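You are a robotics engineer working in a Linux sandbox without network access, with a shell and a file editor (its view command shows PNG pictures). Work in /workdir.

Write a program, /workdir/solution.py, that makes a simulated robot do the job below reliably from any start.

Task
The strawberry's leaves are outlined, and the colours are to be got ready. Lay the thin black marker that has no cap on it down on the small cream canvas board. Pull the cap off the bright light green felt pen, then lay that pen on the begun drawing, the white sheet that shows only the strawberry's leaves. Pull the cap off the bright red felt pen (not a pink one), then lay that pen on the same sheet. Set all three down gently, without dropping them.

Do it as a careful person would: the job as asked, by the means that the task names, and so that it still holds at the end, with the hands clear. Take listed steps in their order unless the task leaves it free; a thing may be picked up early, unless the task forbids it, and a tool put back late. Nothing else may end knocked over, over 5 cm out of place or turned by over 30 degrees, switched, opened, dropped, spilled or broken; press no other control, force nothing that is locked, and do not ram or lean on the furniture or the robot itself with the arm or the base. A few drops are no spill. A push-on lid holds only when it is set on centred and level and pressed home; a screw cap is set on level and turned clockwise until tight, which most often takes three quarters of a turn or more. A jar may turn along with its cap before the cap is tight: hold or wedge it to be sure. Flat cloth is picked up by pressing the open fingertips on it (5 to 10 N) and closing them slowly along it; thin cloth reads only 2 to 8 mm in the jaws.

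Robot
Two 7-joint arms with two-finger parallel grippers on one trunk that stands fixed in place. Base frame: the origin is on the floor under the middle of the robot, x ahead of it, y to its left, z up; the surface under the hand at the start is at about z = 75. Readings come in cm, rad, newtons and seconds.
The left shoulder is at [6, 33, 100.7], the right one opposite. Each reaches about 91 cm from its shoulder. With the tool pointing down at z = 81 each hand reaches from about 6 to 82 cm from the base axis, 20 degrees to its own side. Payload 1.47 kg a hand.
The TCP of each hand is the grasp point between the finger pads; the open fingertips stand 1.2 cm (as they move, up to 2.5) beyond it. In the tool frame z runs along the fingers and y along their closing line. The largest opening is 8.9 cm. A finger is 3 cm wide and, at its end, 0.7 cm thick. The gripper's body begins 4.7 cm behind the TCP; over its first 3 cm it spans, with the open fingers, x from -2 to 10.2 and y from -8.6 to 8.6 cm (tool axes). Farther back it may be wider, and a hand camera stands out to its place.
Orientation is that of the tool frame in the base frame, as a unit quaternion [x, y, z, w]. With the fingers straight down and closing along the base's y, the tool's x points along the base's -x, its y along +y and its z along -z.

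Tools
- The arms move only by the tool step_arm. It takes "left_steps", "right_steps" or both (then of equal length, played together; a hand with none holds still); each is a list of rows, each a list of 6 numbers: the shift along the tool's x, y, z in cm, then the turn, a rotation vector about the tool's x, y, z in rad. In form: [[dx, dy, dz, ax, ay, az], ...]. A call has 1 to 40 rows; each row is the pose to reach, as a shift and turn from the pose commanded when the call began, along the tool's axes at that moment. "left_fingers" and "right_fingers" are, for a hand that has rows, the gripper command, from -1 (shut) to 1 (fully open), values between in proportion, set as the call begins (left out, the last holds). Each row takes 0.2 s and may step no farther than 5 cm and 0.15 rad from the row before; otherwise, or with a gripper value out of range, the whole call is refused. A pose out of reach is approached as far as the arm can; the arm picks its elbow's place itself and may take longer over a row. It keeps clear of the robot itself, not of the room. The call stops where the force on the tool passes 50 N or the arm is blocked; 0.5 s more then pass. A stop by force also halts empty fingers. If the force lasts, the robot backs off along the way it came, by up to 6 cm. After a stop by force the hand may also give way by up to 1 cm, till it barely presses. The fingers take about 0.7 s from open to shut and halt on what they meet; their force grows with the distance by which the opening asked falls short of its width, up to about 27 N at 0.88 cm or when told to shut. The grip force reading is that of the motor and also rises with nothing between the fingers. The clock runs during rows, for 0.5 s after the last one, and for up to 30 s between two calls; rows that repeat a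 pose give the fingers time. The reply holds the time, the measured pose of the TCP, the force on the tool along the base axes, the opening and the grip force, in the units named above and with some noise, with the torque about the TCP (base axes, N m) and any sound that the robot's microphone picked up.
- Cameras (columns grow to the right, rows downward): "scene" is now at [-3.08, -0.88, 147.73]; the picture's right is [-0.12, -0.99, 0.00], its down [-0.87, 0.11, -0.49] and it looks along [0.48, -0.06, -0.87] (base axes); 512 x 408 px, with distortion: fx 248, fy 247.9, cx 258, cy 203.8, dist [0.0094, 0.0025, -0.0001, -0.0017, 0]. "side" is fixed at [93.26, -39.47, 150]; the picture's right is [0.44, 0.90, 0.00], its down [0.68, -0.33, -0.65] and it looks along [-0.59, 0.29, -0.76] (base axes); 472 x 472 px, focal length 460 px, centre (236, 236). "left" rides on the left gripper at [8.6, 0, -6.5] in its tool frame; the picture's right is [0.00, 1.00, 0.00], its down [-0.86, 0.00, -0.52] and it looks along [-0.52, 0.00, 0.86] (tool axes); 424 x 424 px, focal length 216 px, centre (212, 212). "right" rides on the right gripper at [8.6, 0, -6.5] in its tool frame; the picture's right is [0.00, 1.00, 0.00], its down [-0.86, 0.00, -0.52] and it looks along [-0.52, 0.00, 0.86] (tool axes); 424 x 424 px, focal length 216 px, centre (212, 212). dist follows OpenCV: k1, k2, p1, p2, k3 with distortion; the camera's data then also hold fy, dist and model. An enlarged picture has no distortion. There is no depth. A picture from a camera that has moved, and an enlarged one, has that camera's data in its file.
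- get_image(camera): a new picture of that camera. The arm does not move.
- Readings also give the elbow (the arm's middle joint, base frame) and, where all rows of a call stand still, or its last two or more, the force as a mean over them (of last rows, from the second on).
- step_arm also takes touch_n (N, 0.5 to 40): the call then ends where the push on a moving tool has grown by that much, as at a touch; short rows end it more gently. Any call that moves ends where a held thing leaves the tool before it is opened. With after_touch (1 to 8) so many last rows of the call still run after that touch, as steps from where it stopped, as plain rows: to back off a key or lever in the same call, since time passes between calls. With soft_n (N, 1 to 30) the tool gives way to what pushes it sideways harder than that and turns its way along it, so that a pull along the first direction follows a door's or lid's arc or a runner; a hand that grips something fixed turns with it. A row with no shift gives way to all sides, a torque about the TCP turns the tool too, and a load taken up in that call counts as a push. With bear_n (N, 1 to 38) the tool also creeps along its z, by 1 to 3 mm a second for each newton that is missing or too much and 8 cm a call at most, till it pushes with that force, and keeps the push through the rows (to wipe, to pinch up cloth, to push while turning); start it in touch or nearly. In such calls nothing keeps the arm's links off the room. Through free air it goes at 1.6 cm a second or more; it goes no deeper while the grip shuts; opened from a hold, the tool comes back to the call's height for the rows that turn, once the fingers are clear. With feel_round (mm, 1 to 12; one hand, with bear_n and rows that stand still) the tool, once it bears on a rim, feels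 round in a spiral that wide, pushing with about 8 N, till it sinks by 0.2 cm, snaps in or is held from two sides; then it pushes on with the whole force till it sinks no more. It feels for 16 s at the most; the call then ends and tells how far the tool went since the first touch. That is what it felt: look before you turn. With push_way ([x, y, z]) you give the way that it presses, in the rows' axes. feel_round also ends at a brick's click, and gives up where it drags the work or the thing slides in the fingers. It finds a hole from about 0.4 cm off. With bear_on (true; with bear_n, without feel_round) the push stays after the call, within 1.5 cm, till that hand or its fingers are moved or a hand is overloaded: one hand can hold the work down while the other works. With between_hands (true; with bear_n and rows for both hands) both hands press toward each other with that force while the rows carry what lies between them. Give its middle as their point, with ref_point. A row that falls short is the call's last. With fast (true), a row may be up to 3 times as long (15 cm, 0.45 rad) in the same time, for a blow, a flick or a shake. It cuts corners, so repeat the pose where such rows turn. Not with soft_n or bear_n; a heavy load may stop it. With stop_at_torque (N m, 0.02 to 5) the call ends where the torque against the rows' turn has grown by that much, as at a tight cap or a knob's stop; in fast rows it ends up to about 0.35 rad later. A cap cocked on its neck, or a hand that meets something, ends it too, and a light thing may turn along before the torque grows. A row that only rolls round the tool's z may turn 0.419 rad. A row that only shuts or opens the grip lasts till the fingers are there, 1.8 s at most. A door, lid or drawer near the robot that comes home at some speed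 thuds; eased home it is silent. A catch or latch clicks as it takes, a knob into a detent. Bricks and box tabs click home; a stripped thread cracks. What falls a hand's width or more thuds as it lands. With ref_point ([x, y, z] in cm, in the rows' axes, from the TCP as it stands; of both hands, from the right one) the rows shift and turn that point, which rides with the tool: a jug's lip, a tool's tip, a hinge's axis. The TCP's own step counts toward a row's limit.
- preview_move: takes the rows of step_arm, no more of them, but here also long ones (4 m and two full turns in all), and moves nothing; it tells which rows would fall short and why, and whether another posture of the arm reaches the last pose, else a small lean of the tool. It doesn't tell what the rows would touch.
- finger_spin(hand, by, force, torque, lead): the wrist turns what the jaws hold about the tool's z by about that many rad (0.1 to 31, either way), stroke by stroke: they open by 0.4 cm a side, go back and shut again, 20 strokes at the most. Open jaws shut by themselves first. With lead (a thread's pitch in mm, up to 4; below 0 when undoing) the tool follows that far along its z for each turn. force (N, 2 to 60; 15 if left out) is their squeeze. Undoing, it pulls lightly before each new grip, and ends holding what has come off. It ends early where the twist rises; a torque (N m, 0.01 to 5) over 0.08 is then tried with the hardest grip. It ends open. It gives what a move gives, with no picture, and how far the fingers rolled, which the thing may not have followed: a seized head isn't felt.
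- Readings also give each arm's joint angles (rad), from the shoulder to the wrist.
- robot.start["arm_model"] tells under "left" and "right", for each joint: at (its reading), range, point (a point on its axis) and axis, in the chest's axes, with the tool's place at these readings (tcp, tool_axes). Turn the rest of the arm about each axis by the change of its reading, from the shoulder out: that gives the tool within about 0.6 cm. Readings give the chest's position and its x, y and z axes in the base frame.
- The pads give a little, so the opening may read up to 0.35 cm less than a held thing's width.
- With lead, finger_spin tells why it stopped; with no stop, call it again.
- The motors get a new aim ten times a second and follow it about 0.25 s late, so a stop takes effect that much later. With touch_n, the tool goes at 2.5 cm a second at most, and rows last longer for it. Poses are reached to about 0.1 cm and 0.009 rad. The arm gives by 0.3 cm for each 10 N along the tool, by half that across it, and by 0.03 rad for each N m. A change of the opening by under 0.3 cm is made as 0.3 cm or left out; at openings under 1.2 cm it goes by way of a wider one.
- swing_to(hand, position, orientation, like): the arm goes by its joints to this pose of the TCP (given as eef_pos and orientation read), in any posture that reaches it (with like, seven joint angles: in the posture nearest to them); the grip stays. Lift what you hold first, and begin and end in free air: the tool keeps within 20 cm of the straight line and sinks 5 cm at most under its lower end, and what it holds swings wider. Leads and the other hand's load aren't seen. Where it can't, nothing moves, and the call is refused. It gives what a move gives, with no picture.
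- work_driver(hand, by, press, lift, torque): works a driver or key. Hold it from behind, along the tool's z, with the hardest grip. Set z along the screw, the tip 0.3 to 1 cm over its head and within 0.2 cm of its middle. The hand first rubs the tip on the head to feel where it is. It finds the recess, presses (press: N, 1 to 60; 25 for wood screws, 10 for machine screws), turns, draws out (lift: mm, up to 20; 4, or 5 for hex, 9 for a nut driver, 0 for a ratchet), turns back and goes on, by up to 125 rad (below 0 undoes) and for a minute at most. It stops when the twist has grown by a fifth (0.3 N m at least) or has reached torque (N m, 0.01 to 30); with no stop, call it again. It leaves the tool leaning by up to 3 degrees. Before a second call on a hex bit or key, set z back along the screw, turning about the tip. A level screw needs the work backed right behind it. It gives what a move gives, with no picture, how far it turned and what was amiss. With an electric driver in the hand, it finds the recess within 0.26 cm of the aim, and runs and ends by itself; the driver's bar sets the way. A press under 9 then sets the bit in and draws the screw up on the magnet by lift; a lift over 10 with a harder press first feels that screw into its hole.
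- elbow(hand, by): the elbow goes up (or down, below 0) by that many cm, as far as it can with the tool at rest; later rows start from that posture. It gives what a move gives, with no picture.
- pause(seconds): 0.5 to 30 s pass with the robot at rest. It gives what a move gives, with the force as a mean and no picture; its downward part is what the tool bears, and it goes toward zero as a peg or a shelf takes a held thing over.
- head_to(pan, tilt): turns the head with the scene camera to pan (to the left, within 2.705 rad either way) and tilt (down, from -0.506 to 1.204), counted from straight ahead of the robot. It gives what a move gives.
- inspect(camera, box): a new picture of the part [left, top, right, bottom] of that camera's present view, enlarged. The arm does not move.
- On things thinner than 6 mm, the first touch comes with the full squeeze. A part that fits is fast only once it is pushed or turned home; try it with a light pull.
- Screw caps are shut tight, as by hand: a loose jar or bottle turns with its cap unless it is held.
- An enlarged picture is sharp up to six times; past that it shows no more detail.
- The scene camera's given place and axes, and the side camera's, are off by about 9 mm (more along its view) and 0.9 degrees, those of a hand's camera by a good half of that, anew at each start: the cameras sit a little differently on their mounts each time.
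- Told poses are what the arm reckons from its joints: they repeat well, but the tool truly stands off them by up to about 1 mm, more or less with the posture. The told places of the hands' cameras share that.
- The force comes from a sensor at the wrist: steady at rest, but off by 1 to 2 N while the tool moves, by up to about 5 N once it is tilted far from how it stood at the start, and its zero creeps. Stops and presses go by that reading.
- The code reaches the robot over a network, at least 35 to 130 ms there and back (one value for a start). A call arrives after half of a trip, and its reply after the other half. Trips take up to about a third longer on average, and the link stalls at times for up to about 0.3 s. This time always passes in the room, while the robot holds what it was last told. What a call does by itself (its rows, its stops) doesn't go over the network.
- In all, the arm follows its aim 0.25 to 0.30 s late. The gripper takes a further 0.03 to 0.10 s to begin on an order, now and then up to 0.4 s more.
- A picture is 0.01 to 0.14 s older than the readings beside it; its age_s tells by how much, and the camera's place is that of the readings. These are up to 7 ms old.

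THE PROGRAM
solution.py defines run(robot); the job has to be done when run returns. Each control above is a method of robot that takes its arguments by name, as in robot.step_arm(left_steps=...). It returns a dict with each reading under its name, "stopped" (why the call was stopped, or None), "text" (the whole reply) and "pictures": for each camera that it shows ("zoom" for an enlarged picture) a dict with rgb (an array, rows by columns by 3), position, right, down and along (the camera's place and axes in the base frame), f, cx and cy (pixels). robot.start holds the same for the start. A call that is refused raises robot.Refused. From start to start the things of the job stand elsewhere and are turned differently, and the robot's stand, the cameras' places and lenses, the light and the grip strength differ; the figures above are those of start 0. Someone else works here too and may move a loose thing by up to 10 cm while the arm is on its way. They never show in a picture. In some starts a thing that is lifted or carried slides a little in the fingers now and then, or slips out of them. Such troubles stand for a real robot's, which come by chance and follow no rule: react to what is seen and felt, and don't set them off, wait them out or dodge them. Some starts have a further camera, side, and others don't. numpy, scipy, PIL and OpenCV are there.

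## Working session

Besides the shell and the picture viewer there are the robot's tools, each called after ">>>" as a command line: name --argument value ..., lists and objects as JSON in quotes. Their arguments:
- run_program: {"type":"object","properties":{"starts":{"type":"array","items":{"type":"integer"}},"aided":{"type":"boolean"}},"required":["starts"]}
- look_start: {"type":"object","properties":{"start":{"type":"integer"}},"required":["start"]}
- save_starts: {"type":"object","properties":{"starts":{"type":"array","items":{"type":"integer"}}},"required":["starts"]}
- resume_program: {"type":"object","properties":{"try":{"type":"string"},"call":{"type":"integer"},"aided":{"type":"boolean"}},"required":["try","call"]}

Start 0 reads:
time_s: 0.0
left_eef_pos: [45.05, 10.59, 97.3]
left_orientation: [-0.001, 1.0, 0.0, 0.001]
left_wrist_force: [0.0, 0.0, 0.0]
left_wrist_torque: [0.0, 0.0, 0.0]
left_finger_gap: 8.89
left_gripper_force: 0.1
left_joint angles: [0.497, -0.066, 0.023, 2.1, 0.0, 1.108, -2.62]
left_elbow: [8.78, 31.31, 130.31]
right_eef_pos: [38.98, -34.33, 104.86]
right_orientation: [0.0, 1.0, 0.0, 0.001]
right_wrist_force: [0.0, 0.0, 0.0]
right_wrist_torque: [0.0, 0.0, 0.0]
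right_finger_gap: 8.89
right_gripper_force: 0.1
right_joint angles: [-1.031, -0.738, 0.707, 2.257, 0.454, 1.497, 2.637]
right_elbow: [0.29, -16.91, 125.1]
chest position: [-0.01, -0.0, 100.73]
chest axes: [[1.0, 0.0, 0.0], [0.0, 1.0, 0.0], [0.0, 0.0, 1.0]]
head pan, tilt: [-0.124, 1.065]
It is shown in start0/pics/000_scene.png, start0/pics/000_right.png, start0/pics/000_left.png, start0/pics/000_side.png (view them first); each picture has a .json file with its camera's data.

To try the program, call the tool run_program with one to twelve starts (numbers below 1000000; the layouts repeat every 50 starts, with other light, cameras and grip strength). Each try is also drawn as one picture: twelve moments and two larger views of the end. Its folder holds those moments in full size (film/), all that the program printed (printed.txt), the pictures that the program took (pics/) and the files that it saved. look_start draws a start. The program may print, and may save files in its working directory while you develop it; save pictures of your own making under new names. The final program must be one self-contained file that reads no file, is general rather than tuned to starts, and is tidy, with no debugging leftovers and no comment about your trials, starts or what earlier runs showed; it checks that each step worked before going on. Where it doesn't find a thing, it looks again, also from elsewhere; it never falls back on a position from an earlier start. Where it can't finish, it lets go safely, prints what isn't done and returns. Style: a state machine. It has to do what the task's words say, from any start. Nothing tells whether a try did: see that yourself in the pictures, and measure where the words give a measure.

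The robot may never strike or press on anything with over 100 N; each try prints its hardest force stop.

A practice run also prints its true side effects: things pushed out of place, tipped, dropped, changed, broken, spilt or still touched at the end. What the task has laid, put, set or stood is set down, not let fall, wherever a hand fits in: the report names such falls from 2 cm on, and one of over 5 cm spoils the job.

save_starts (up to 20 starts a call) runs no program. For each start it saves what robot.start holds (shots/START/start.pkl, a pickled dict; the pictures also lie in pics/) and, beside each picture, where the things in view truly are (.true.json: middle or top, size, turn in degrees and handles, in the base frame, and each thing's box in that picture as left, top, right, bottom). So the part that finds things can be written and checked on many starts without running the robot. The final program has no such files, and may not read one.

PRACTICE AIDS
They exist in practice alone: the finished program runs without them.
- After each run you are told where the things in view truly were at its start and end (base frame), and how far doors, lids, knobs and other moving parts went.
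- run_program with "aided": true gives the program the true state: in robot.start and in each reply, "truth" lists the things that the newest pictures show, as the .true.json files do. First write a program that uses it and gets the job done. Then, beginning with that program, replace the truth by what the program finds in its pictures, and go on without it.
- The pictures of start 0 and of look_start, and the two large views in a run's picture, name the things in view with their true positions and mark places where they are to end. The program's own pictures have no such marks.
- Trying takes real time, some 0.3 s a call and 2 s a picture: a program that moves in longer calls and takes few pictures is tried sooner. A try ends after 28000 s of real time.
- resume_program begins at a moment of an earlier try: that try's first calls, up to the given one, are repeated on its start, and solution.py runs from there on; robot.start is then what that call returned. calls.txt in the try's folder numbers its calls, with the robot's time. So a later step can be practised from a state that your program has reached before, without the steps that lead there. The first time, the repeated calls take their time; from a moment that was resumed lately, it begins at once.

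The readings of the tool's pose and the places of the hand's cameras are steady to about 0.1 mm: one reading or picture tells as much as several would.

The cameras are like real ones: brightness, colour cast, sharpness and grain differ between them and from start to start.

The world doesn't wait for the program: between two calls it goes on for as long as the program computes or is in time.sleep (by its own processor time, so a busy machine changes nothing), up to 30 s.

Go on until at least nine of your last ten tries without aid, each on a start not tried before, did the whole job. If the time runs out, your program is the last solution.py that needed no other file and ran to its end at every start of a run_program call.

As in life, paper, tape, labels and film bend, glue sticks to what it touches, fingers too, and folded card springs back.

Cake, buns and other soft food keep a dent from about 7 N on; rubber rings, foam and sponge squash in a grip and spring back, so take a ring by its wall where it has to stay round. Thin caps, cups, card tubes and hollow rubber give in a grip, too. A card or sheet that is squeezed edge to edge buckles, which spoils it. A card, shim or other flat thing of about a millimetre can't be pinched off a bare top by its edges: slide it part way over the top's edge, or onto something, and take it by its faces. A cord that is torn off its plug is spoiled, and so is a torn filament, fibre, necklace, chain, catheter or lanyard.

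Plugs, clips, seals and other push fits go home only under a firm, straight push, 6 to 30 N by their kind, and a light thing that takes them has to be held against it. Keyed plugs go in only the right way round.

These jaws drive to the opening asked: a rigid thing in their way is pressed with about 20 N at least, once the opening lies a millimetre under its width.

```bash
cd /workdir; ls -laR . | head -50; cat start0/pics/*.json; nproc; free -g; python3 -c "import cv2, scipy, numpy; print(cv2.__version__, scipy.__version__, numpy.__version__)"
```

```text
.:
total 16
drwxr-xr-x  4 agent agent 4096 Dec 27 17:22 .
drwxr-xr-x 22 root  root  4096 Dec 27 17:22 ..
drwxr-xr-x  2 agent agent 4096 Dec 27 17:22 pics
drwxr-xr-x  3 agent agent 4096 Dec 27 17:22 start0

./pics:
total 8
drwxr-xr-x 2 agent agent 4096 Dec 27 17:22 .
drwxr-xr-x 4 agent agent 4096 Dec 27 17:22 ..

./start0:
total 12
drwxr-xr-x 3 agent agent 4096 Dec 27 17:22 .
drwxr-xr-x 4 agent agent 4096 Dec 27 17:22 ..
drwxr-xr-x 2 agent agent 4096 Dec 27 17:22 pics

./start0/pics:
total 1200
drwxr-xr-x 2 agent agent   4096 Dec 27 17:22 .
drwxr-xr-x 3 agent agent   4096 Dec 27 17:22 ..
-rw-r--r-- 1 agent agent    194 Jan  1  1970 000_left.json
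-rw-r--r-- 1 agent agent 263416 Jan  1  1970 000_left.png
-rw-r--r-- 1 agent agent    196 Jan  1  1970 000_right.json
-rw-r--r-- 1 agent agent 275051 Jan  1  1970 000_right.png
-rw-r--r-- 1 agent agent    276 Jan  1  1970 000_scene.json
-rw-r--r-- 1 agent agent 330876 Jan  1  1970 000_scene.png
-rw-r--r-- 1 agent agent    194 Jan  1  1970 000_side.json
-rw-r--r-- 1 agent agent 325486 Jan  1  1970 000_side.png
{"position": [36.39, 10.58, 103.74], "right": [-0.0017, 1.0, -0.0001], "down": [0.8556, 0.0015, 0.5176], "along": [0.5176, 0.0008, -0.8556], "f": 215.7, "cx": 212.0, "cy": 212.0, "age_s": 0.101}{"position": [30.37, -34.39, 111.31], "right": [-0.0006, 1.0, -0.0008], "down": [0.8556, 0.0009, 0.5176], "along": [0.5176, -0.0004, -0.8556], "f": 215.7, "cx": 212.0, "cy": 212.0, "age_s": 0.097}{"position": [-3.08, -0.88, 147.73], "right": [-0.1228, -0.9924, 0.0], "down": [-0.8678, 0.1074, -0.4851], "along": [0.4814, -0.0596, -0.8745], "f": 248.0, "cx": 258.0, "cy": 203.8, "fy": 247.9, "dist": [0.0094, 0.0025, -0.0001, -0.0017, 0], "model": "radial", "age_s": 0.118}{"position": [93.26, -39.47, 150.0], "right": [0.4413, 0.8974, 0.0], "down": [0.6804, -0.3346, -0.652], "along": [-0.5851, 0.2877, -0.7582], "f": 459.7, "cx": 236.0, "cy": 236.0, "age_s": 0.109}2
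               total        used        free      shared  buff/cache   available
Mem:               3           0           3           0           0           3
Swap:              0           0           0
4.12.0 1.16.1 2.3.5
```

View /workdir/start0/pics/000_scene.png

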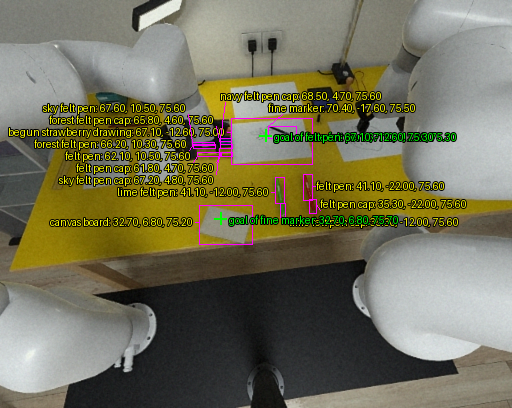

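View /workdir/start0/pics/000_right.png

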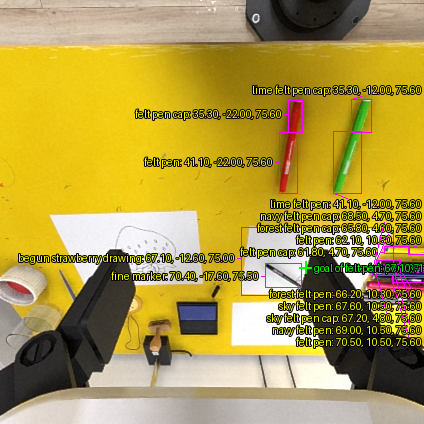

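View /workdir/start0/pics/000_left.png

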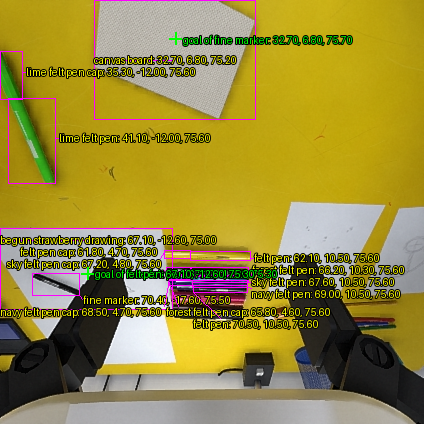

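View /workdir/start0/pics/000_side.png

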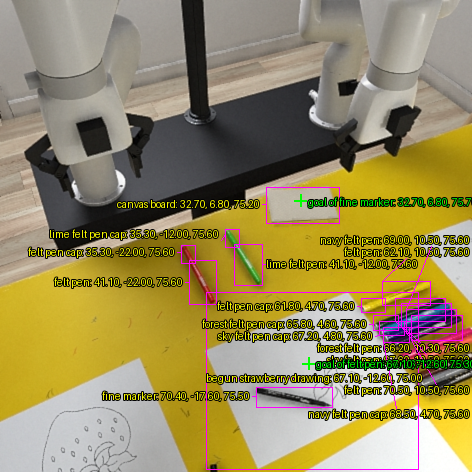

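>>> save_starts --starts '[0,1,2,3,4,5,6,7,8,9,10,11,12,13,14,15,16,17,18,19]'

```text
shots/0: start.pkl, pics/000_scene.true.json, pics/000_right.true.json, pics/000_left.true.json, pics/000_side.true.json
shots/1: start.pkl, pics/000_scene.true.json, pics/000_right.true.json, pics/000_left.true.json, pics/000_side.true.json
shots/2: start.pkl, pics/000_scene.true.json, pics/000_right.true.json, pics/000_left.true.json, pics/000_side.true.json
shots/3: start.pkl, pics/000_scene.true.json, pics/000_right.true.json, pics/000_left.true.json, pics/000_side.true.json
shots/4: start.pkl, pics/000_scene.true.json, pics/000_right.true.json, pics/000_left.true.json, pics/000_side.true.json
shots/5: start.pkl, pics/000_scene.true.json, pics/000_right.true.json, pics/000_left.true.json, pics/000_side.true.json
shots/6: start.pkl, pics/000_scene.true.json, pics/000_right.true.json, pics/000_left.true.json, pics/000_side.true.json
shots/7: start.pkl, pics/000_scene.true.json, pics/000_right.true.json, pics/000_left.true.json, pics/000_side.true.json
shots/8: start.pkl, pics/000_scene.true.json, pics/000_right.true.json, pics/000_left.true.json, pics/000_side.true.json
shots/9: start.pkl, pics/000_scene.true.json, pics/000_right.true.json, pics/000_left.true.json, pics/000_side.true.json
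shots/10: start.pkl, pics/000_scene.true.json, pics/000_right.true.json, pics/000_left.true.json, pics/000_side.true.json
shots/11: start.pkl, pics/000_scene.true.json, pics/000_right.true.json, pics/000_left.true.json, pics/000_side.true.json
shots/12: start.pkl, pics/000_scene.true.json, pics/000_right.true.json, pics/000_left.true.json, pics/000_side.true.json
shots/13: start.pkl, pics/000_scene.true.json, pics/000_right.true.json, pics/000_left.true.json, pics/000_side.true.json
shots/14: start.pkl, pics/000_scene.true.json, pics/000_right.true.json, pics/000_left.true.json, pics/000_side.true.json
shots/15: start.pkl, pics/000_scene.true.json, pics/000_right.true.json, pics/000_left.true.json, pics/000_side.true.json
shots/16: start.pkl, pics/000_scene.true.json, pics/000_right.true.json, pics/000_left.true.json, pics/000_side.true.json
shots/17: start.pkl, pics/000_scene.true.json, pics/000_right.true.json, pics/000_left.true.json, pics/000_side.true.json
shots/18: start.pkl, pics/000_scene.true.json, pics/000_right.true.json, pics/000_left.true.json, pics/000_side.true.json
shots/19: start.pkl, pics/000_scene.true.json, pics/000_right.true.json, pics/000_left.true.json, pics/000_side.true.json
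```

```bash
cd /workdir; ls shots/0 shots/0/pics shots/1/pics; python3 -c "
import pickle,json
s=pickle.load(open('shots/0/start.pkl','rb'))
for k,v in s.items():
    if k=='pictures':
        for c,p in v.items(): print(c,{a:(b if a!='rgb' else b.shape) for a,b in p.items()})
    else: print(k,':',v)
"; cat shots/0/pics/000_side.true.json
```

```text
shots/0:
pics
start.pkl

shots/0/pics:
000_left.json
000_left.png
000_left.true.json
000_right.json
000_right.png
000_right.true.json
000_scene.json
000_scene.png
000_scene.true.json
000_side.json
000_side.png
000_side.true.json

shots/1/pics:
000_left.json
000_left.png
000_left.true.json
000_right.json
000_right.png
000_right.true.json
000_scene.json
000_scene.png
000_scene.true.json
000_side.json
000_side.png
000_side.true.json
stopped : None
text : time_s: 0.0
left_eef_pos: [45.05, 10.59, 97.3]
left_orientation: [-0.001, 1.0, 0.0, 0.001]
left_wrist_force: [0.0, 0.0, 0.0]
left_wrist_torque: [0.0, 0.0, 0.0]
left_finger_gap: 8.89
left_gripper_force: 0.1
left_joint angles: [0.497, -0.066, 0.023, 2.1, 0.0, 1.108, -2.62]
left_elbow: [8.78, 31.31, 130.31]
right_eef_pos: [38.98, -34.33, 104.86]
right_orientation: [0.0, 1.0, 0.0, 0.001]
right_wrist_force: [0.0, 0.0, 0.0]
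right_wrist_torque: [0.0, 0.0, 0.0]
right_finger_gap: 8.89
right_gripper_force: 0.1
right_joint angles: [-1.031, -0.738, 0.707, 2.257, 0.454, 1.497, 2.637]
right_elbow: [0.29, -16.91, 125.1]
chest position: [-0.01, -0.0, 100.73]
chest axes: [[1.0, 0.0, 0.0], [0.0, 1.0, 0.0], [0.0, 0.0, 1.0]]
head pan, tilt: [-0.124, 1.065]
time_s : 0.0
left_eef_pos : [45.05, 10.59, 97.3]
left_orientation : [-0.001, 1.0, 0.0, 0.001]
left_wrist_force : [0.0, 0.0, 0.0]
left_wrist_torque : [0.0, 0.0, 0.0]
left_finger_gap : 8.89
left_gripper_force : 0.1
left_joint angles : [0.497, -0.066, 0.023, 2.1, 0.0, 1.108, -2.62]
left_elbow : [8.78, 31.31, 130.31]
right_eef_pos : [38.98, -34.33, 104.86]
right_orientation : [0.0, 1.0, 0.0, 0.001]
right_wrist_force : [0.0, 0.0, 0.0]
right_wrist_torque : [0.0, 0.0, 0.0]
right_finger_gap : 8.89
right_gripper_force : 0.1
right_joint angles : [-1.031, -0.738, 0.707, 2.257, 0.454, 1.497, 2.637]
right_elbow : [0.29, -16.91, 125.1]
chest position : [-0.01, -0.0, 100.73]
chest axes : [[1.0, 0.0, 0.0], [0.0, 1.0, 0.0], [0.0, 0.0, 1.0]]
head pan, tilt : [-0.124, 1.065]
scene {'position': array([ -3.08,  -0.88, 147.73]), 'right': array([-0.1228, -0.9924,  0.    ]), 'down': array([-0.8678,  0.1074, -0.4851]), 'along': array([ 0.4814, -0.0596, -0.8745]), 'f': 248.0, 'cx': 258.0, 'cy': 203.8, 'fy': 247.9, 'dist': array([ 0.0094,  0.0025, -0.0001, -0.0017,  0.    ]), 'model': 'radial', 'age_s': 0.118, 'rgb': (408, 512, 3)}
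right {'position': array([ 30.37, -34.39, 111.31]), 'right': array([-6.e-04,  1.e+00, -8.e-04]), 'down': array([0.8556, 0.0009, 0.5176]), 'along': array([ 5.176e-01, -4.000e-04, -8.556e-01]), 'f': 215.7, 'cx': 212.0, 'cy': 212.0, 'age_s': 0.097, 'rgb': (424, 424, 3)}
left {'position': array([ 36.39,  10.58, 103.74]), 'right': array([-1.7e-03,  1.0e+00, -1.0e-04]), 'down': array([0.8556, 0.0015, 0.5176]), 'along': array([ 5.176e-01,  8.000e-04, -8.556e-01]), 'f': 215.7, 'cx': 212.0, 'cy': 212.0, 'age_s': 0.101, 'rgb': (424, 424, 3)}
side {'position': array([ 93.26, -39.47, 150.  ]), 'right': array([0.4413, 0.8974, 0.    ]), 'down': array([ 0.6804, -0.3346, -0.652 ]), 'along': array([-0.5851,  0.2877, -0.7582]), 'f': 459.7, 'cx': 236.0, 'cy': 236.0, 'age_s': 0.109, 'rgb': (472, 472, 3)}
arm_model : {'left': {'at': [0.49794, -0.06685, 0.02286, 2.09911, 0.00087, 1.10811, -2.61956], 'range': [[-3.05433, 3.05433], [-2.02458, 2.05949], [-3.05433, 3.05433], [-0.05236, 3.15905], [-3.05433, 3.05433], [-1.65806, 3.10669], [-3.05433, 3.05433]], 'point': [[6.0, 33.0, 0.0], [6.0, 33.0, 0.0], [4.28, 33.93, 29.23], [8.83, 31.33, 29.59], [38.43, 14.36, 21.27], [38.43, 14.36, 21.27], [45.03, 10.59, 11.58]], 'axis': [[0.0, 0.0, -1.0], [0.4777, 0.8785, 0.0], [0.0587, -0.0319, -0.9978], [0.4975, 0.8675, 0.0015], [-0.777, 0.4449, 0.4453], [0.4972, 0.8676, 0.0008], [-0.0014, -0.0001, 1.0]], 'slides': [False, False, False, False, False, False, False], 'tcp': [45.06, 10.59, -3.4], 'tool_axes': [[-1.0, -0.0016, -0.0014], [-0.0016, 1.0, 0.0001], [0.0014, 0.0001, -1.0]]}, 'right': {'at': [-1.03166, -0.7388, 0.70633, 2.25706, 0.45361, 1.49697, 2.63719], 'range': [[-3.05433, 3.05433], [-2.02458, 2.05949], [-3.05433, 3.05433], [-0.05236, 3.15905], [-3.05433, 3.05433], [-1.65806, 3.10669], [-3.05433, 3.05433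]], 'point': [[6.0, -33.0, 0.0], [6.0, -33.0, 0.0], [-4.13, -16.07, 21.66], [0.31, -16.85, 24.35], [32.3, -30.62, 28.83], [32.3, -30.62, 28.83], [38.97, -34.3, 19.14]], 'axis': [[0.0, 0.0, 1.0], [0.8581, 0.5134, 0.0], [-0.3457, 0.5779, 0.7393], [0.4064, 0.8024, -0.4371], [0.8734, -0.4817, -0.0722], [0.4829, 0.8757, 0.0], [0.0013, -0.0008, -1.0]], 'slides': [False, False, False, False, False, False, False], 'tcp': [38.99, -34.31, 4.16], 'tool_axes': [[-1.0, -0.0004, -0.0013], [-0.0004, 1.0, -0.0008], [0.0013, -0.0008, -1.0]]}}
{"time_s": 0.0, "things": [{"name": "fine marker", "centre": [70.4, -17.6, 75.5], "size": [1.0, 1.0, 12.4], "yaw": 142.0, "tilt": 90, "foot_top_z": [75.0, 76.0], "box": [256, 387, 332, 407]}, {"name": "canvas board", "centre": [32.7, 6.8, 75.2], "size": [15.0, 10.0, 0.4], "yaw": 68.0, "tilt": 0, "foot_top_z": [75.0, 75.4], "box": [266, 187, 339, 223]}, {"name": "lime felt pen", "centre": [41.1, -12.0, 75.6], "size": [1.3, 1.3, 13.9], "yaw": -90.0, "tilt": 90, "foot_top_z": [75.0, 76.3], "box": [234, 244, 262, 285]}, {"name": "begun strawberry drawing", "centre": [67.1, -12.6, 75.0], "corners": [[77.2, -27.7, 75.0], [78.0, 2.0, 75.0], [57.0, 2.5, 75.0], [56.3, -27.1, 75.0]], "top_z": 75.0, "own_corners": [[57.0, 2.5, 75.0], [56.3, -27.1, 75.0], [77.2, -27.7, 75.0], [78.0, 2.0, 75.0]], "lies_open": 1.0, "box": [206, 292, 418, 469]}, {"name": "felt pen", "centre": [41.1, -22.0, 75.6], "size": [1.3, 1.3, 13.9], "yaw": -90.0, "tilt": 90, "foot_top_z": [75.0, 76.3], "box": [189, 260, 216, 304]}, {"name": "felt pen", "centre": [62.1, 10.5, 75.6], "size": [1.3, 1.3, 13.9], "yaw": -3.0, "tilt": 90, "foot_top_z": [75.0, 76.3], "box": [382, 281, 430, 305]}, {"name": "felt pen cap", "centre": [61.8, 4.7, 75.6], "size": [1.3, 1.3, 4.4], "yaw": -3.0, "tilt": 90,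 "foot_top_z": [75.0, 76.3], "box": [361, 298, 385, 312]}, {"name": "forest felt pen", "centre": [66.2, 10.3, 75.6], "size": [1.3, 1.3, 13.9], "yaw": -4.0, "tilt": 90, "foot_top_z": [74.7, 76.6], "box": [395, 298, 445, 321]}, {"name": "forest felt pen cap", "centre": [65.8, 4.6, 75.6], "size": [1.3, 1.3, 4.4], "yaw": -4.0, "tilt": 90, "foot_top_z": [74.7, 76.6], "box": [373, 315, 398, 330]}, {"name": "sky felt pen", "centre": [67.6, 10.5, 75.6], "size": [1.3, 1.3, 13.9], "yaw": -4.0, "tilt": 90, "foot_top_z": [75.0, 76.3], "box": [401, 303, 451, 327]}, {"name": "sky felt pen cap", "centre": [67.2, 4.8, 75.6], "size": [1.3, 1.3, 4.4], "yaw": -4.0, "tilt": 90, "foot_top_z": [75.0, 76.3], "box": [379, 321, 404, 335]}, {"name": "felt pen cap", "centre": [35.3, -22.0, 75.6], "size": [1.3, 1.3, 4.4], "yaw": -90.0, "tilt": 90, "foot_top_z": [75.0, 76.3], "box": [181, 245, 195, 263]}, {"name": "navy felt pen", "centre": [69.0, 10.5, 75.6], "size": [1.3, 1.3, 13.9], "yaw": 86.0, "tilt": 90, "foot_top_z": [75.0, 76.3], "box": [406, 309, 456, 333]}, {"name": "navy felt pen cap", "centre": [68.5, 4.7, 75.6], "size": [1.3, 1.3, 4.4], "yaw": 86.0, "tilt": 90, "foot_top_z": [75.0, 76.3], "box": [383, 327, 409, 342]}, {"name": "lime felt pen cap", "centre": [35.3, -12.0, 75.6], "size": [1.3, 1.3, 4.4], "yaw": -90.0, "tilt": 90, "foot_top_z": [75.0, 76.3], "box": [225, 229, 239, 247]}, {"name": "felt pen", "centre": [70.5, 10.5, 75.6], "size": [1.3, 1.3, 13.9], "yaw": -4.0, "tilt": 90, "foot_top_z": [75.0, 76.3], "box": [411, 315, 462, 340]}]}
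```

>>> save_starts --starts '[20,21,22,23,24,25,26,27,28,29]'

```text
shots/20: start.pkl, pics/000_scene.true.json, pics/000_right.true.json, pics/000_left.true.json, pics/000_side.true.json
shots/21: start.pkl, pics/000_scene.true.json, pics/000_right.true.json, pics/000_left.true.json, pics/000_side.true.json
shots/22: start.pkl, pics/000_scene.true.json, pics/000_right.true.json, pics/000_left.true.json, pics/000_side.true.json
shots/23: start.pkl, pics/000_scene.true.json, pics/000_right.true.json, pics/000_left.true.json, pics/000_side.true.json
shots/24: start.pkl, pics/000_scene.true.json, pics/000_right.true.json, pics/000_left.true.json, pics/000_side.true.json
shots/25: start.pkl, pics/000_scene.true.json, pics/000_right.true.json, pics/000_left.true.json, pics/000_side.true.json
shots/26: start.pkl, pics/000_scene.true.json, pics/000_right.true.json, pics/000_left.true.json, pics/000_side.true.json
shots/27: start.pkl, pics/000_scene.true.json, pics/000_right.true.json, pics/000_left.true.json, pics/000_side.true.json
shots/28: start.pkl, pics/000_scene.true.json, pics/000_right.true.json, pics/000_left.true.json, pics/000_side.true.json
shots/29: start.pkl, pics/000_scene.true.json, pics/000_right.true.json, pics/000_left.true.json, pics/000_side.true.json
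```

```bash
cd /workdir; mkdir -p dev; cat > dev/truth.py <<'E'
import json,glob,pickle,os
def things(s):
    out=[]
    for f in sorted(glob.glob(f'/workdir/shots/{s}/pics/*.true.json')):
        for t in json.load(open(f))['things']:
            if not any(o['name']==t['name'] and o['centre']==t['centre'] for o in out): out.append(t)
    return out
def start(s): return pickle.load(open(f'/workdir/shots/{s}/start.pkl','rb'))
E
cd dev; python3 -c "
from truth import *
names=set()
for s in range(30):
    T=things(s); st=start(s)
    print('==',s,list(st['pictures']),st['left_eef_pos'],st['right_eef_pos'],st['chest position'],st['head pan, tilt'])
    for t in T:
        names.add(t['name'])
        if t['name'] in('fine marker','canvas board','lime felt pen','lime felt pen cap','begun strawberry drawing'): print('   ',t['name'],t['centre'],t.get('yaw'),t.get('size'))
print(names)
"
```

```text
== 0 ['scene', 'right', 'left', 'side'] [45.05, 10.59, 97.3] [38.98, -34.33, 104.86] [-0.01, -0.0, 100.73] [-0.124, 1.065]
    fine marker [70.4, -17.6, 75.5] 142.0 [1.0, 1.0, 12.4]
    canvas board [32.7, 6.8, 75.2] 68.0 [15.0, 10.0, 0.4]
    lime felt pen [41.1, -12.0, 75.6] -90.0 [1.3, 1.3, 13.9]
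    begun strawberry drawing [67.1, -12.6, 75.0] None None
    lime felt pen cap [35.3, -12.0, 75.6] -90.0 [1.3, 1.3, 4.4]
== 1 ['scene', 'right', 'left', 'side'] [42.98, 17.12, 102.82] [47.75, -28.01, 100.39] [0.01, 0.0, 100.72] [0.166, 0.93]
    fine marker [65.4, -12.6, 75.5] 142.0 [1.0, 1.0, 12.4]
    canvas board [35.9, 31.4, 75.2] -82.0 [15.0, 10.0, 0.4]
    lime felt pen [36.0, -7.0, 75.6] -90.0 [1.3, 1.3, 13.9]
    begun strawberry drawing [62.1, -7.6, 75.0] None None
== 2 ['scene', 'right', 'left', 'side'] [38.89, 4.36, 104.85] [40.08, -23.1, 104.89] [0.01, -0.0, 100.69] [-0.148, 0.888]
    fine marker [65.4, -17.6, 75.5] 142.0 [1.0, 1.0, 12.4]
    canvas board [37.0, 19.1, 75.2] 107.0 [15.0, 10.0, 0.4]
    lime felt pen [36.0, -12.0, 75.6] -90.0 [1.3, 1.3, 13.9]
    begun strawberry drawing [62.1, -12.6, 75.0] None None
    lime felt pen cap [30.3, -12.0, 75.6] -90.0 [1.3, 1.3, 4.4]
== 3 ['scene', 'right', 'left', 'side'] [43.01, 16.96, 103.0] [61.38, -24.47, 94.45] [0.01, 0.02, 100.7] [-0.178, 0.901]
    fine marker [65.4, -7.6, 75.5] 142.0 [1.0, 1.0, 12.4]
    canvas board [38.6, 12.8, 75.2] 29.0 [15.0, 10.0, 0.4]
    lime felt pen [36.0, -2.0, 75.6] -90.0 [1.3, 1.3, 13.9]
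    begun strawberry drawing [62.1, -2.6, 75.0] None None
== 4 ['scene', 'right', 'left', 'side'] [43.18, 16.91, 101.33] [48.69, -30.09, 102.35] [-0.01, 0.01, 100.72] [0.283, 0.988]
    fine marker [65.4, -12.6, 75.5] 142.0 [1.0, 1.0, 12.4]
    canvas board [35.6, 22.2, 75.2] 32.0 [15.0, 10.0, 0.4]
    lime felt pen [36.0, -7.0, 75.6] -90.0 [1.3, 1.3, 13.9]
    begun strawberry drawing [62.1, -7.6, 75.0] None None
== 5 ['scene', 'right', 'left', 'side'] [46.1, 3.75, 99.91] [49.42, -31.49, 97.71] [-0.01, -0.01, 100.71] [0.168, 0.871]
    fine marker [65.4, -17.6, 75.5] 142.0 [1.0, 1.0, 12.4]
    canvas board [32.2, 6.7, 75.2] -78.0 [15.0, 10.0, 0.4]
    lime felt pen [36.0, -12.0, 75.6] -90.0 [1.3, 1.3, 13.9]
    begun strawberry drawing [62.1, -12.6, 75.0] None None
== 6 ['scene', 'right', 'left', 'side'] [43.57, 15.59, 102.84] [59.32, -30.12, 96.85] [0.0, 0.0, 100.71] [0.075, 0.883]
    fine marker [65.4, -12.6, 75.5] 142.0 [1.0, 1.0, 12.4]
    canvas board [31.7, 31.3, 75.2] -131.0 [15.0, 10.0, 0.4]
    lime felt pen [36.0, -7.0, 75.6] -90.0 [1.3, 1.3, 13.9]
    begun strawberry drawing [62.1, -7.6, 75.0] None None
== 7 ['scene', 'right', 'left', 'side'] [47.92, 11.35, 101.02] [39.67, -23.75, 104.79] [0.01, -0.0, 100.72] [-0.356, 1.045]
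    fine marker [65.4, -12.6, 75.5] 142.0 [1.0, 1.0, 12.4]
    canvas board [30.9, 5.1, 75.2] -56.0 [15.0, 10.0, 0.4]
    lime felt pen [36.0, -7.0, 75.6] -90.0 [1.3, 1.3, 13.9]
    begun strawberry drawing [62.1, -7.6, 75.0] None None
== 8 ['scene', 'right', 'left', 'side'] [59.62, 13.63, 94.46] [31.03, -23.92, 97.0] [-0.01, 0.0, 100.69] [-0.037, 1.007]
    fine marker [65.4, -17.6, 75.5] 142.0 [1.0, 1.0, 12.4]
    canvas board [40.5, 2.0, 75.2] -174.0 [15.0, 10.0, 0.4]
    lime felt pen [36.0, -12.0, 75.6] -90.0 [1.3, 1.3, 13.9]
    begun strawberry drawing [62.1, -12.6, 75.0] None None
== 9 ['scene', 'right', 'left', 'side'] [38.81, 5.48, 104.88] [43.89, -27.4, 103.67] [0.0, -0.02, 100.7] [-0.117, 1.079]
    fine marker [65.4, -17.6, 75.5] 142.0 [1.0, 1.0, 12.4]
    canvas board [42.1, 4.2, 75.2] -86.0 [15.0, 10.0, 0.4]
    lime felt pen [36.0, -12.0, 75.6] -90.0 [1.3, 1.3, 13.9]
    begun strawberry drawing [62.1, -12.6, 75.0] None None
    lime felt pen cap [30.3, -12.0, 75.6] -90.0 [1.3, 1.3, 4.4]
== 10 ['scene', 'right', 'left', 'side'] [43.31, 16.45, 100.96] [42.01, -19.31, 103.58] [0.01, 0.02, 100.71] [0.117, 1.079]
    fine marker [65.4, -12.6, 75.5] 142.0 [1.0, 1.0, 12.4]
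    canvas board [28.9, 26.4, 75.2] -82.0 [15.0, 10.0, 0.4]
    lime felt pen [36.0, -7.0, 75.6] -90.0 [1.3, 1.3, 13.9]
    begun strawberry drawing [62.1, -7.6, 75.0] None None
    lime felt pen cap [30.3, -7.0, 75.6] -90.0 [1.3, 1.3, 4.4]
== 11 ['scene', 'right', 'left', 'side'] [44.87, 11.31, 98.46] [41.34, -20.83, 103.81] [0.02, -0.0, 100.7] [-0.237, 0.857]
    fine marker [70.4, -12.6, 75.5] 142.0 [1.0, 1.0, 12.4]
    canvas board [41.1, 6.7, 75.2] 93.0 [15.0, 10.0, 0.4]
    lime felt pen [41.0, -7.0, 75.6] -90.0 [1.3, 1.3, 13.9]
    begun strawberry drawing [67.1, -7.6, 75.0] None None
    lime felt pen cap [35.3, -7.0, 75.6] -90.0 [1.3, 1.3, 4.4]
== 12 ['scene', 'right', 'left', 'side'] [45.63, 7.71, 102.87] [48.57, -29.04, 95.33] [0.01, -0.01, 100.69] [-0.248, 0.817]
    fine marker [65.4, -12.6, 75.5] 142.0 [1.0, 1.0, 12.4]
    canvas board [40.9, 6.9, 75.2] 59.0 [15.0, 10.0, 0.4]
    lime felt pen [36.0, -7.0, 75.6] -90.0 [1.3, 1.3, 13.9]
    begun strawberry drawing [62.1, -7.6, 75.0] None None
== 13 ['scene', 'right', 'left', 'side'] [43.97, 14.38, 104.38] [47.9, -30.04, 102.07] [-0.01, -0.0, 100.72] [0.045, 0.815]
    fine marker [65.4, -12.6, 75.5] 142.0 [1.0, 1.0, 12.4]
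    canvas board [35.5, 22.2, 75.2] 98.0 [15.0, 10.0, 0.4]
    lime felt pen [36.0, -7.0, 75.6] -90.0 [1.3, 1.3, 13.9]
    begun strawberry drawing [62.1, -7.6, 75.0] None None
== 14 ['scene', 'right', 'left', 'side'] [49.72, 13.9, 96.21] [42.81, -28.91, 103.94] [-0.01, -0.01, 100.72] [0.222, 0.955]
    fine marker [65.4, -17.6, 75.5] 142.0 [1.0, 1.0, 12.4]
    canvas board [39.2, 21.9, 75.2] 105.0 [15.0, 10.0, 0.4]
    lime felt pen [36.0, -12.0, 75.6] -90.0 [1.3, 1.3, 13.9]
    begun strawberry drawing [62.1, -12.6, 75.0] None None
== 15 ['scene', 'right', 'left', 'side'] [43.8, 14.93, 99.86] [47.68, -24.03, 95.51] [-0.01, 0.03, 100.69] [0.195, 0.963]
    fine marker [65.4, -7.6, 75.5] 142.0 [1.0, 1.0, 12.4]
    canvas board [28.6, 28.5, 75.2] 52.0 [15.0, 10.0, 0.4]
    lime felt pen [36.0, -2.0, 75.6] -90.0 [1.3, 1.3, 13.9]
    begun strawberry drawing [62.1, -2.6, 75.0] None None
== 16 ['scene', 'right', 'left', 'side'] [38.82, 5.03, 104.92] [44.39, -31.54, 104.85] [0.0, -0.01, 100.71] [-0.11, 0.979]
    fine marker [65.4, -17.6, 75.5] 142.0 [1.0, 1.0, 12.4]
    canvas board [35.2, 6.8, 75.2] 163.0 [15.0, 10.0, 0.4]
    lime felt pen [36.0, -12.0, 75.6] -90.0 [1.3, 1.3, 13.9]
    begun strawberry drawing [62.1, -12.6, 75.0] None None
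    lime felt pen cap [30.3, -12.0, 75.6] -90.0 [1.3, 1.3, 4.4]
== 17 ['scene', 'right', 'left', 'side'] [48.94, 11.18, 95.48] [41.02, -21.42, 104.87] [0.01, 0.01, 100.73] [-0.049, 0.883]
    fine marker [65.4, -12.6, 75.5] 142.0 [1.0, 1.0, 12.4]
    canvas board [28.2, 21.4, 75.2] 163.0 [15.0, 10.0, 0.4]
    lime felt pen [36.0, -7.0, 75.6] -90.0 [1.3, 1.3, 13.9]
    begun strawberry drawing [62.1, -7.6, 75.0] None None
== 18 ['scene', 'right', 'left', 'side'] [44.79, 11.51, 102.62] [46.65, -23.18, 97.82] [0.01, -0.0, 100.7] [0.312, 0.897]
    fine marker [70.4, -12.6, 75.5] 142.0 [1.0, 1.0, 12.4]
    canvas board [32.5, 29.3, 75.2] 36.0 [15.0, 10.0, 0.4]
    lime felt pen [41.0, -7.0, 75.6] -90.0 [1.3, 1.3, 13.9]
    begun strawberry drawing [67.1, -7.6, 75.0] None None
    lime felt pen cap [35.3, -7.0, 75.6] -90.0 [1.3, 1.3, 4.4]
== 19 ['scene', 'right', 'left', 'side'] [62.54, 22.93, 97.4] [57.47, -31.68, 95.98] [0.0, 0.0, 100.7] [0.098, 0.874]
    fine marker [65.4, -17.6, 75.5] 142.0 [1.0, 1.0, 12.4]
    canvas board [28.7, 30.6, 75.2] -169.0 [15.0, 10.0, 0.4]
    lime felt pen [36.0, -12.0, 75.6] -90.0 [1.3, 1.3, 13.9]
    begun strawberry drawing [62.1, -12.6, 75.0] None None
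== 20 ['scene', 'right', 'left', 'side'] [38.93, 3.98, 104.84] [42.74, -32.0, 101.86] [-0.01, 0.01, 100.68] [0.016, 0.953]
    fine marker [65.4, -17.6, 75.5] 142.0 [1.0, 1.0, 12.4]
    canvas board [28.7, 15.6, 75.2] -138.0 [15.0, 10.0, 0.4]
    lime felt pen [36.0, -12.0, 75.6] -90.0 [1.3, 1.3, 13.9]
    begun strawberry drawing [62.1, -12.6, 75.0] None None
    lime felt pen cap [30.3, -12.0, 75.6] -90.0 [1.3, 1.3, 4.4]
== 21 ['scene', 'right', 'left', 'side'] [41.86, 19.71, 104.9] [42.6, -18.05, 104.15] [-0.02, -0.01, 100.71] [0.243, 1.018]
    fine marker [65.4, -7.6, 75.5] 142.0 [1.0, 1.0, 12.4]
    canvas board [38.1, 44.8, 75.2] 8.0 [15.0, 10.0, 0.4]
    lime felt pen [36.0, -2.0, 75.6] -90.0 [1.3, 1.3, 13.9]
    begun strawberry drawing [62.1, -2.6, 75.0] None None
    lime felt pen cap [30.3, -2.0, 75.6] -90.0 [1.3, 1.3, 4.4]
== 22 ['scene', 'right', 'left', 'side'] [59.58, 13.35, 94.74] [47.37, -39.58, 98.64] [0.01, 0.0, 100.7] [-0.478, 1.098]
    fine marker [65.4, -17.6, 75.5] 142.0 [1.0, 1.0, 12.4]
    canvas board [33.4, 0.9, 75.2] -150.0 [15.0, 10.0, 0.4]
    lime felt pen [36.1, -12.0, 75.6] -90.0 [1.3, 1.3, 13.9]
    begun strawberry drawing [62.1, -12.6, 75.0] None None
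== 23 ['scene', 'right', 'left', 'side'] [44.86, 11.33, 103.6] [49.14, -34.47, 96.06] [-0.01, -0.0, 100.69] [0.234, 0.922]
    fine marker [70.4, -12.6, 75.5] 142.0 [1.0, 1.0, 12.4]
    canvas board [33.5, 9.3, 75.2] 45.0 [15.0, 10.0, 0.4]
    lime felt pen [41.0, -7.0, 75.6] -90.0 [1.3, 1.3, 13.9]
    begun strawberry drawing [67.1, -7.6, 75.0] None None
    lime felt pen cap [35.3, -7.0, 75.6] -90.0 [1.3, 1.3, 4.4]
== 24 ['scene', 'right', 'left', 'side'] [64.08, 16.24, 96.06] [51.03, -33.65, 98.96] [0.01, -0.01, 100.7] [0.227, 1.045]
    fine marker [65.4, -12.6, 75.5] 142.0 [1.0, 1.0, 12.4]
    canvas board [34.7, 17.7, 75.2] -167.0 [15.0, 10.0, 0.4]
    lime felt pen [36.0, -7.0, 75.6] -90.0 [1.3, 1.3, 13.9]
    begun strawberry drawing [62.1, -7.6, 75.0] None None
== 25 ['scene', 'right', 'left', 'side'] [49.18, 8.37, 104.88] [51.09, -32.8, 98.9] [-0.0, 0.0, 100.7] [-0.044, 0.915]
    fine marker [65.4, -12.6, 75.5] 142.0 [1.0, 1.0, 12.4]
    canvas board [34.7, 3.6, 75.2] -13.0 [15.0, 10.0, 0.4]
    lime felt pen [36.1, -7.0, 75.6] -90.0 [1.3, 1.3, 13.9]
    begun strawberry drawing [62.1, -7.6, 75.0] None None
== 26 ['scene', 'right', 'left', 'side'] [44.83, 11.64, 97.91] [31.96, -22.61, 93.94] [0.01, -0.01, 100.69] [-0.304, 1.054]
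    fine marker [70.4, -17.6, 75.5] 142.0 [1.0, 1.0, 12.4]
    canvas board [33.2, 2.7, 75.2] -15.0 [15.0, 10.0, 0.4]
    lime felt pen [41.0, -12.0, 75.6] -90.0 [1.3, 1.3, 13.9]
    begun strawberry drawing [67.1, -12.6, 75.0] None None
    lime felt pen cap [35.3, -12.0, 75.6] -90.0 [1.3, 1.3, 4.4]
== 27 ['scene', 'right', 'left', 'side'] [40.71, 22.05, 104.27] [44.2, -13.73, 101.35] [-0.01, 0.02, 100.71] [0.368, 1.03]
    fine marker [65.4, -7.6, 75.5] 142.0 [1.0, 1.0, 12.4]
    canvas board [40.1, 29.7, 75.2] -103.0 [15.0, 10.0, 0.4]
    lime felt pen [36.0, -2.0, 75.6] -90.0 [1.3, 1.3, 13.9]
    begun strawberry drawing [62.1, -2.6, 75.0] None None
    lime felt pen cap [30.3, -2.0, 75.6] -90.0 [1.3, 1.3, 4.4]
== 28 ['scene', 'right', 'left', 'side'] [46.1, 4.25, 100.93] [42.87, -31.62, 101.14] [-0.01, 0.01, 100.7] [-0.293, 1.07]
    fine marker [70.4, -17.6, 75.5] 142.0 [1.0, 1.0, 12.4]
    canvas board [36.5, 7.4, 75.2] 110.0 [15.0, 10.0, 0.4]
    lime felt pen [41.0, -12.0, 75.6] -90.0 [1.3, 1.3, 13.9]
    begun strawberry drawing [67.1, -12.6, 75.0] None None
    lime felt pen cap [35.3, -12.0, 75.6] -90.0 [1.3, 1.3, 4.4]
== 29 ['scene', 'right', 'left', 'side'] [43.54, 15.73, 103.23] [42.91, -17.29, 101.58] [-0.0, -0.0, 100.69] [-0.098, 1.072]
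    fine marker [65.4, -12.6, 75.5] 142.0 [1.0, 1.0, 12.4]
    canvas board [28.2, 26.7, 75.2] -157.0 [15.0, 10.0, 0.4]
    lime felt pen [36.0, -7.0, 75.6] -90.0 [1.3, 1.3, 13.9]
    begun strawberry drawing [62.1, -7.6, 75.0] None None
    lime felt pen cap [30.3, -7.0, 75.6] -90.0 [1.3, 1.3, 4.4]
{'forest felt pen cap', 'felt pen cap', 'fine marker cap', 'felt pen', 'fine marker', 'rubber stamp', 'strawberry colouring page', 'cardboard medal', 'sky felt pen', 'magenta felt pen cap', 'navy felt pen cap', 'begun strawberry drawing', 'dot-to-dot sheet', 'magenta felt pen', 'lime felt pen', 'canvas board', 'eraser', 'forest felt pen', 'ink pad lid', 'navy felt pen', 'salmon felt pen', 'sky felt pen cap', 'ink pad', 'lime felt pen cap'}
```

```bash
cd /workdir; python3 -c "
from PIL import Image
for k,(a,b) in enumerate([(0,6),(6,12)]):
    im=Image.new('RGB',(512*3,408*2))
    for i,s in enumerate(range(a,b)):
        im.paste(Image.open(f'shots/{s}/pics/000_scene.png'),((i%3)*512,(i//3)*408))
    im.save(f'dev/m{k}.png')
im=Image.new('RGB',(472*3,472*2))
for i,s in enumerate(range(6)):
    im.paste(Image.open(f'shots/{s}/pics/000_side.png'),((i%3)*472,(i//3)*472))
im.save(f'dev/m2.png')
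"
```

```text
(no output)
```

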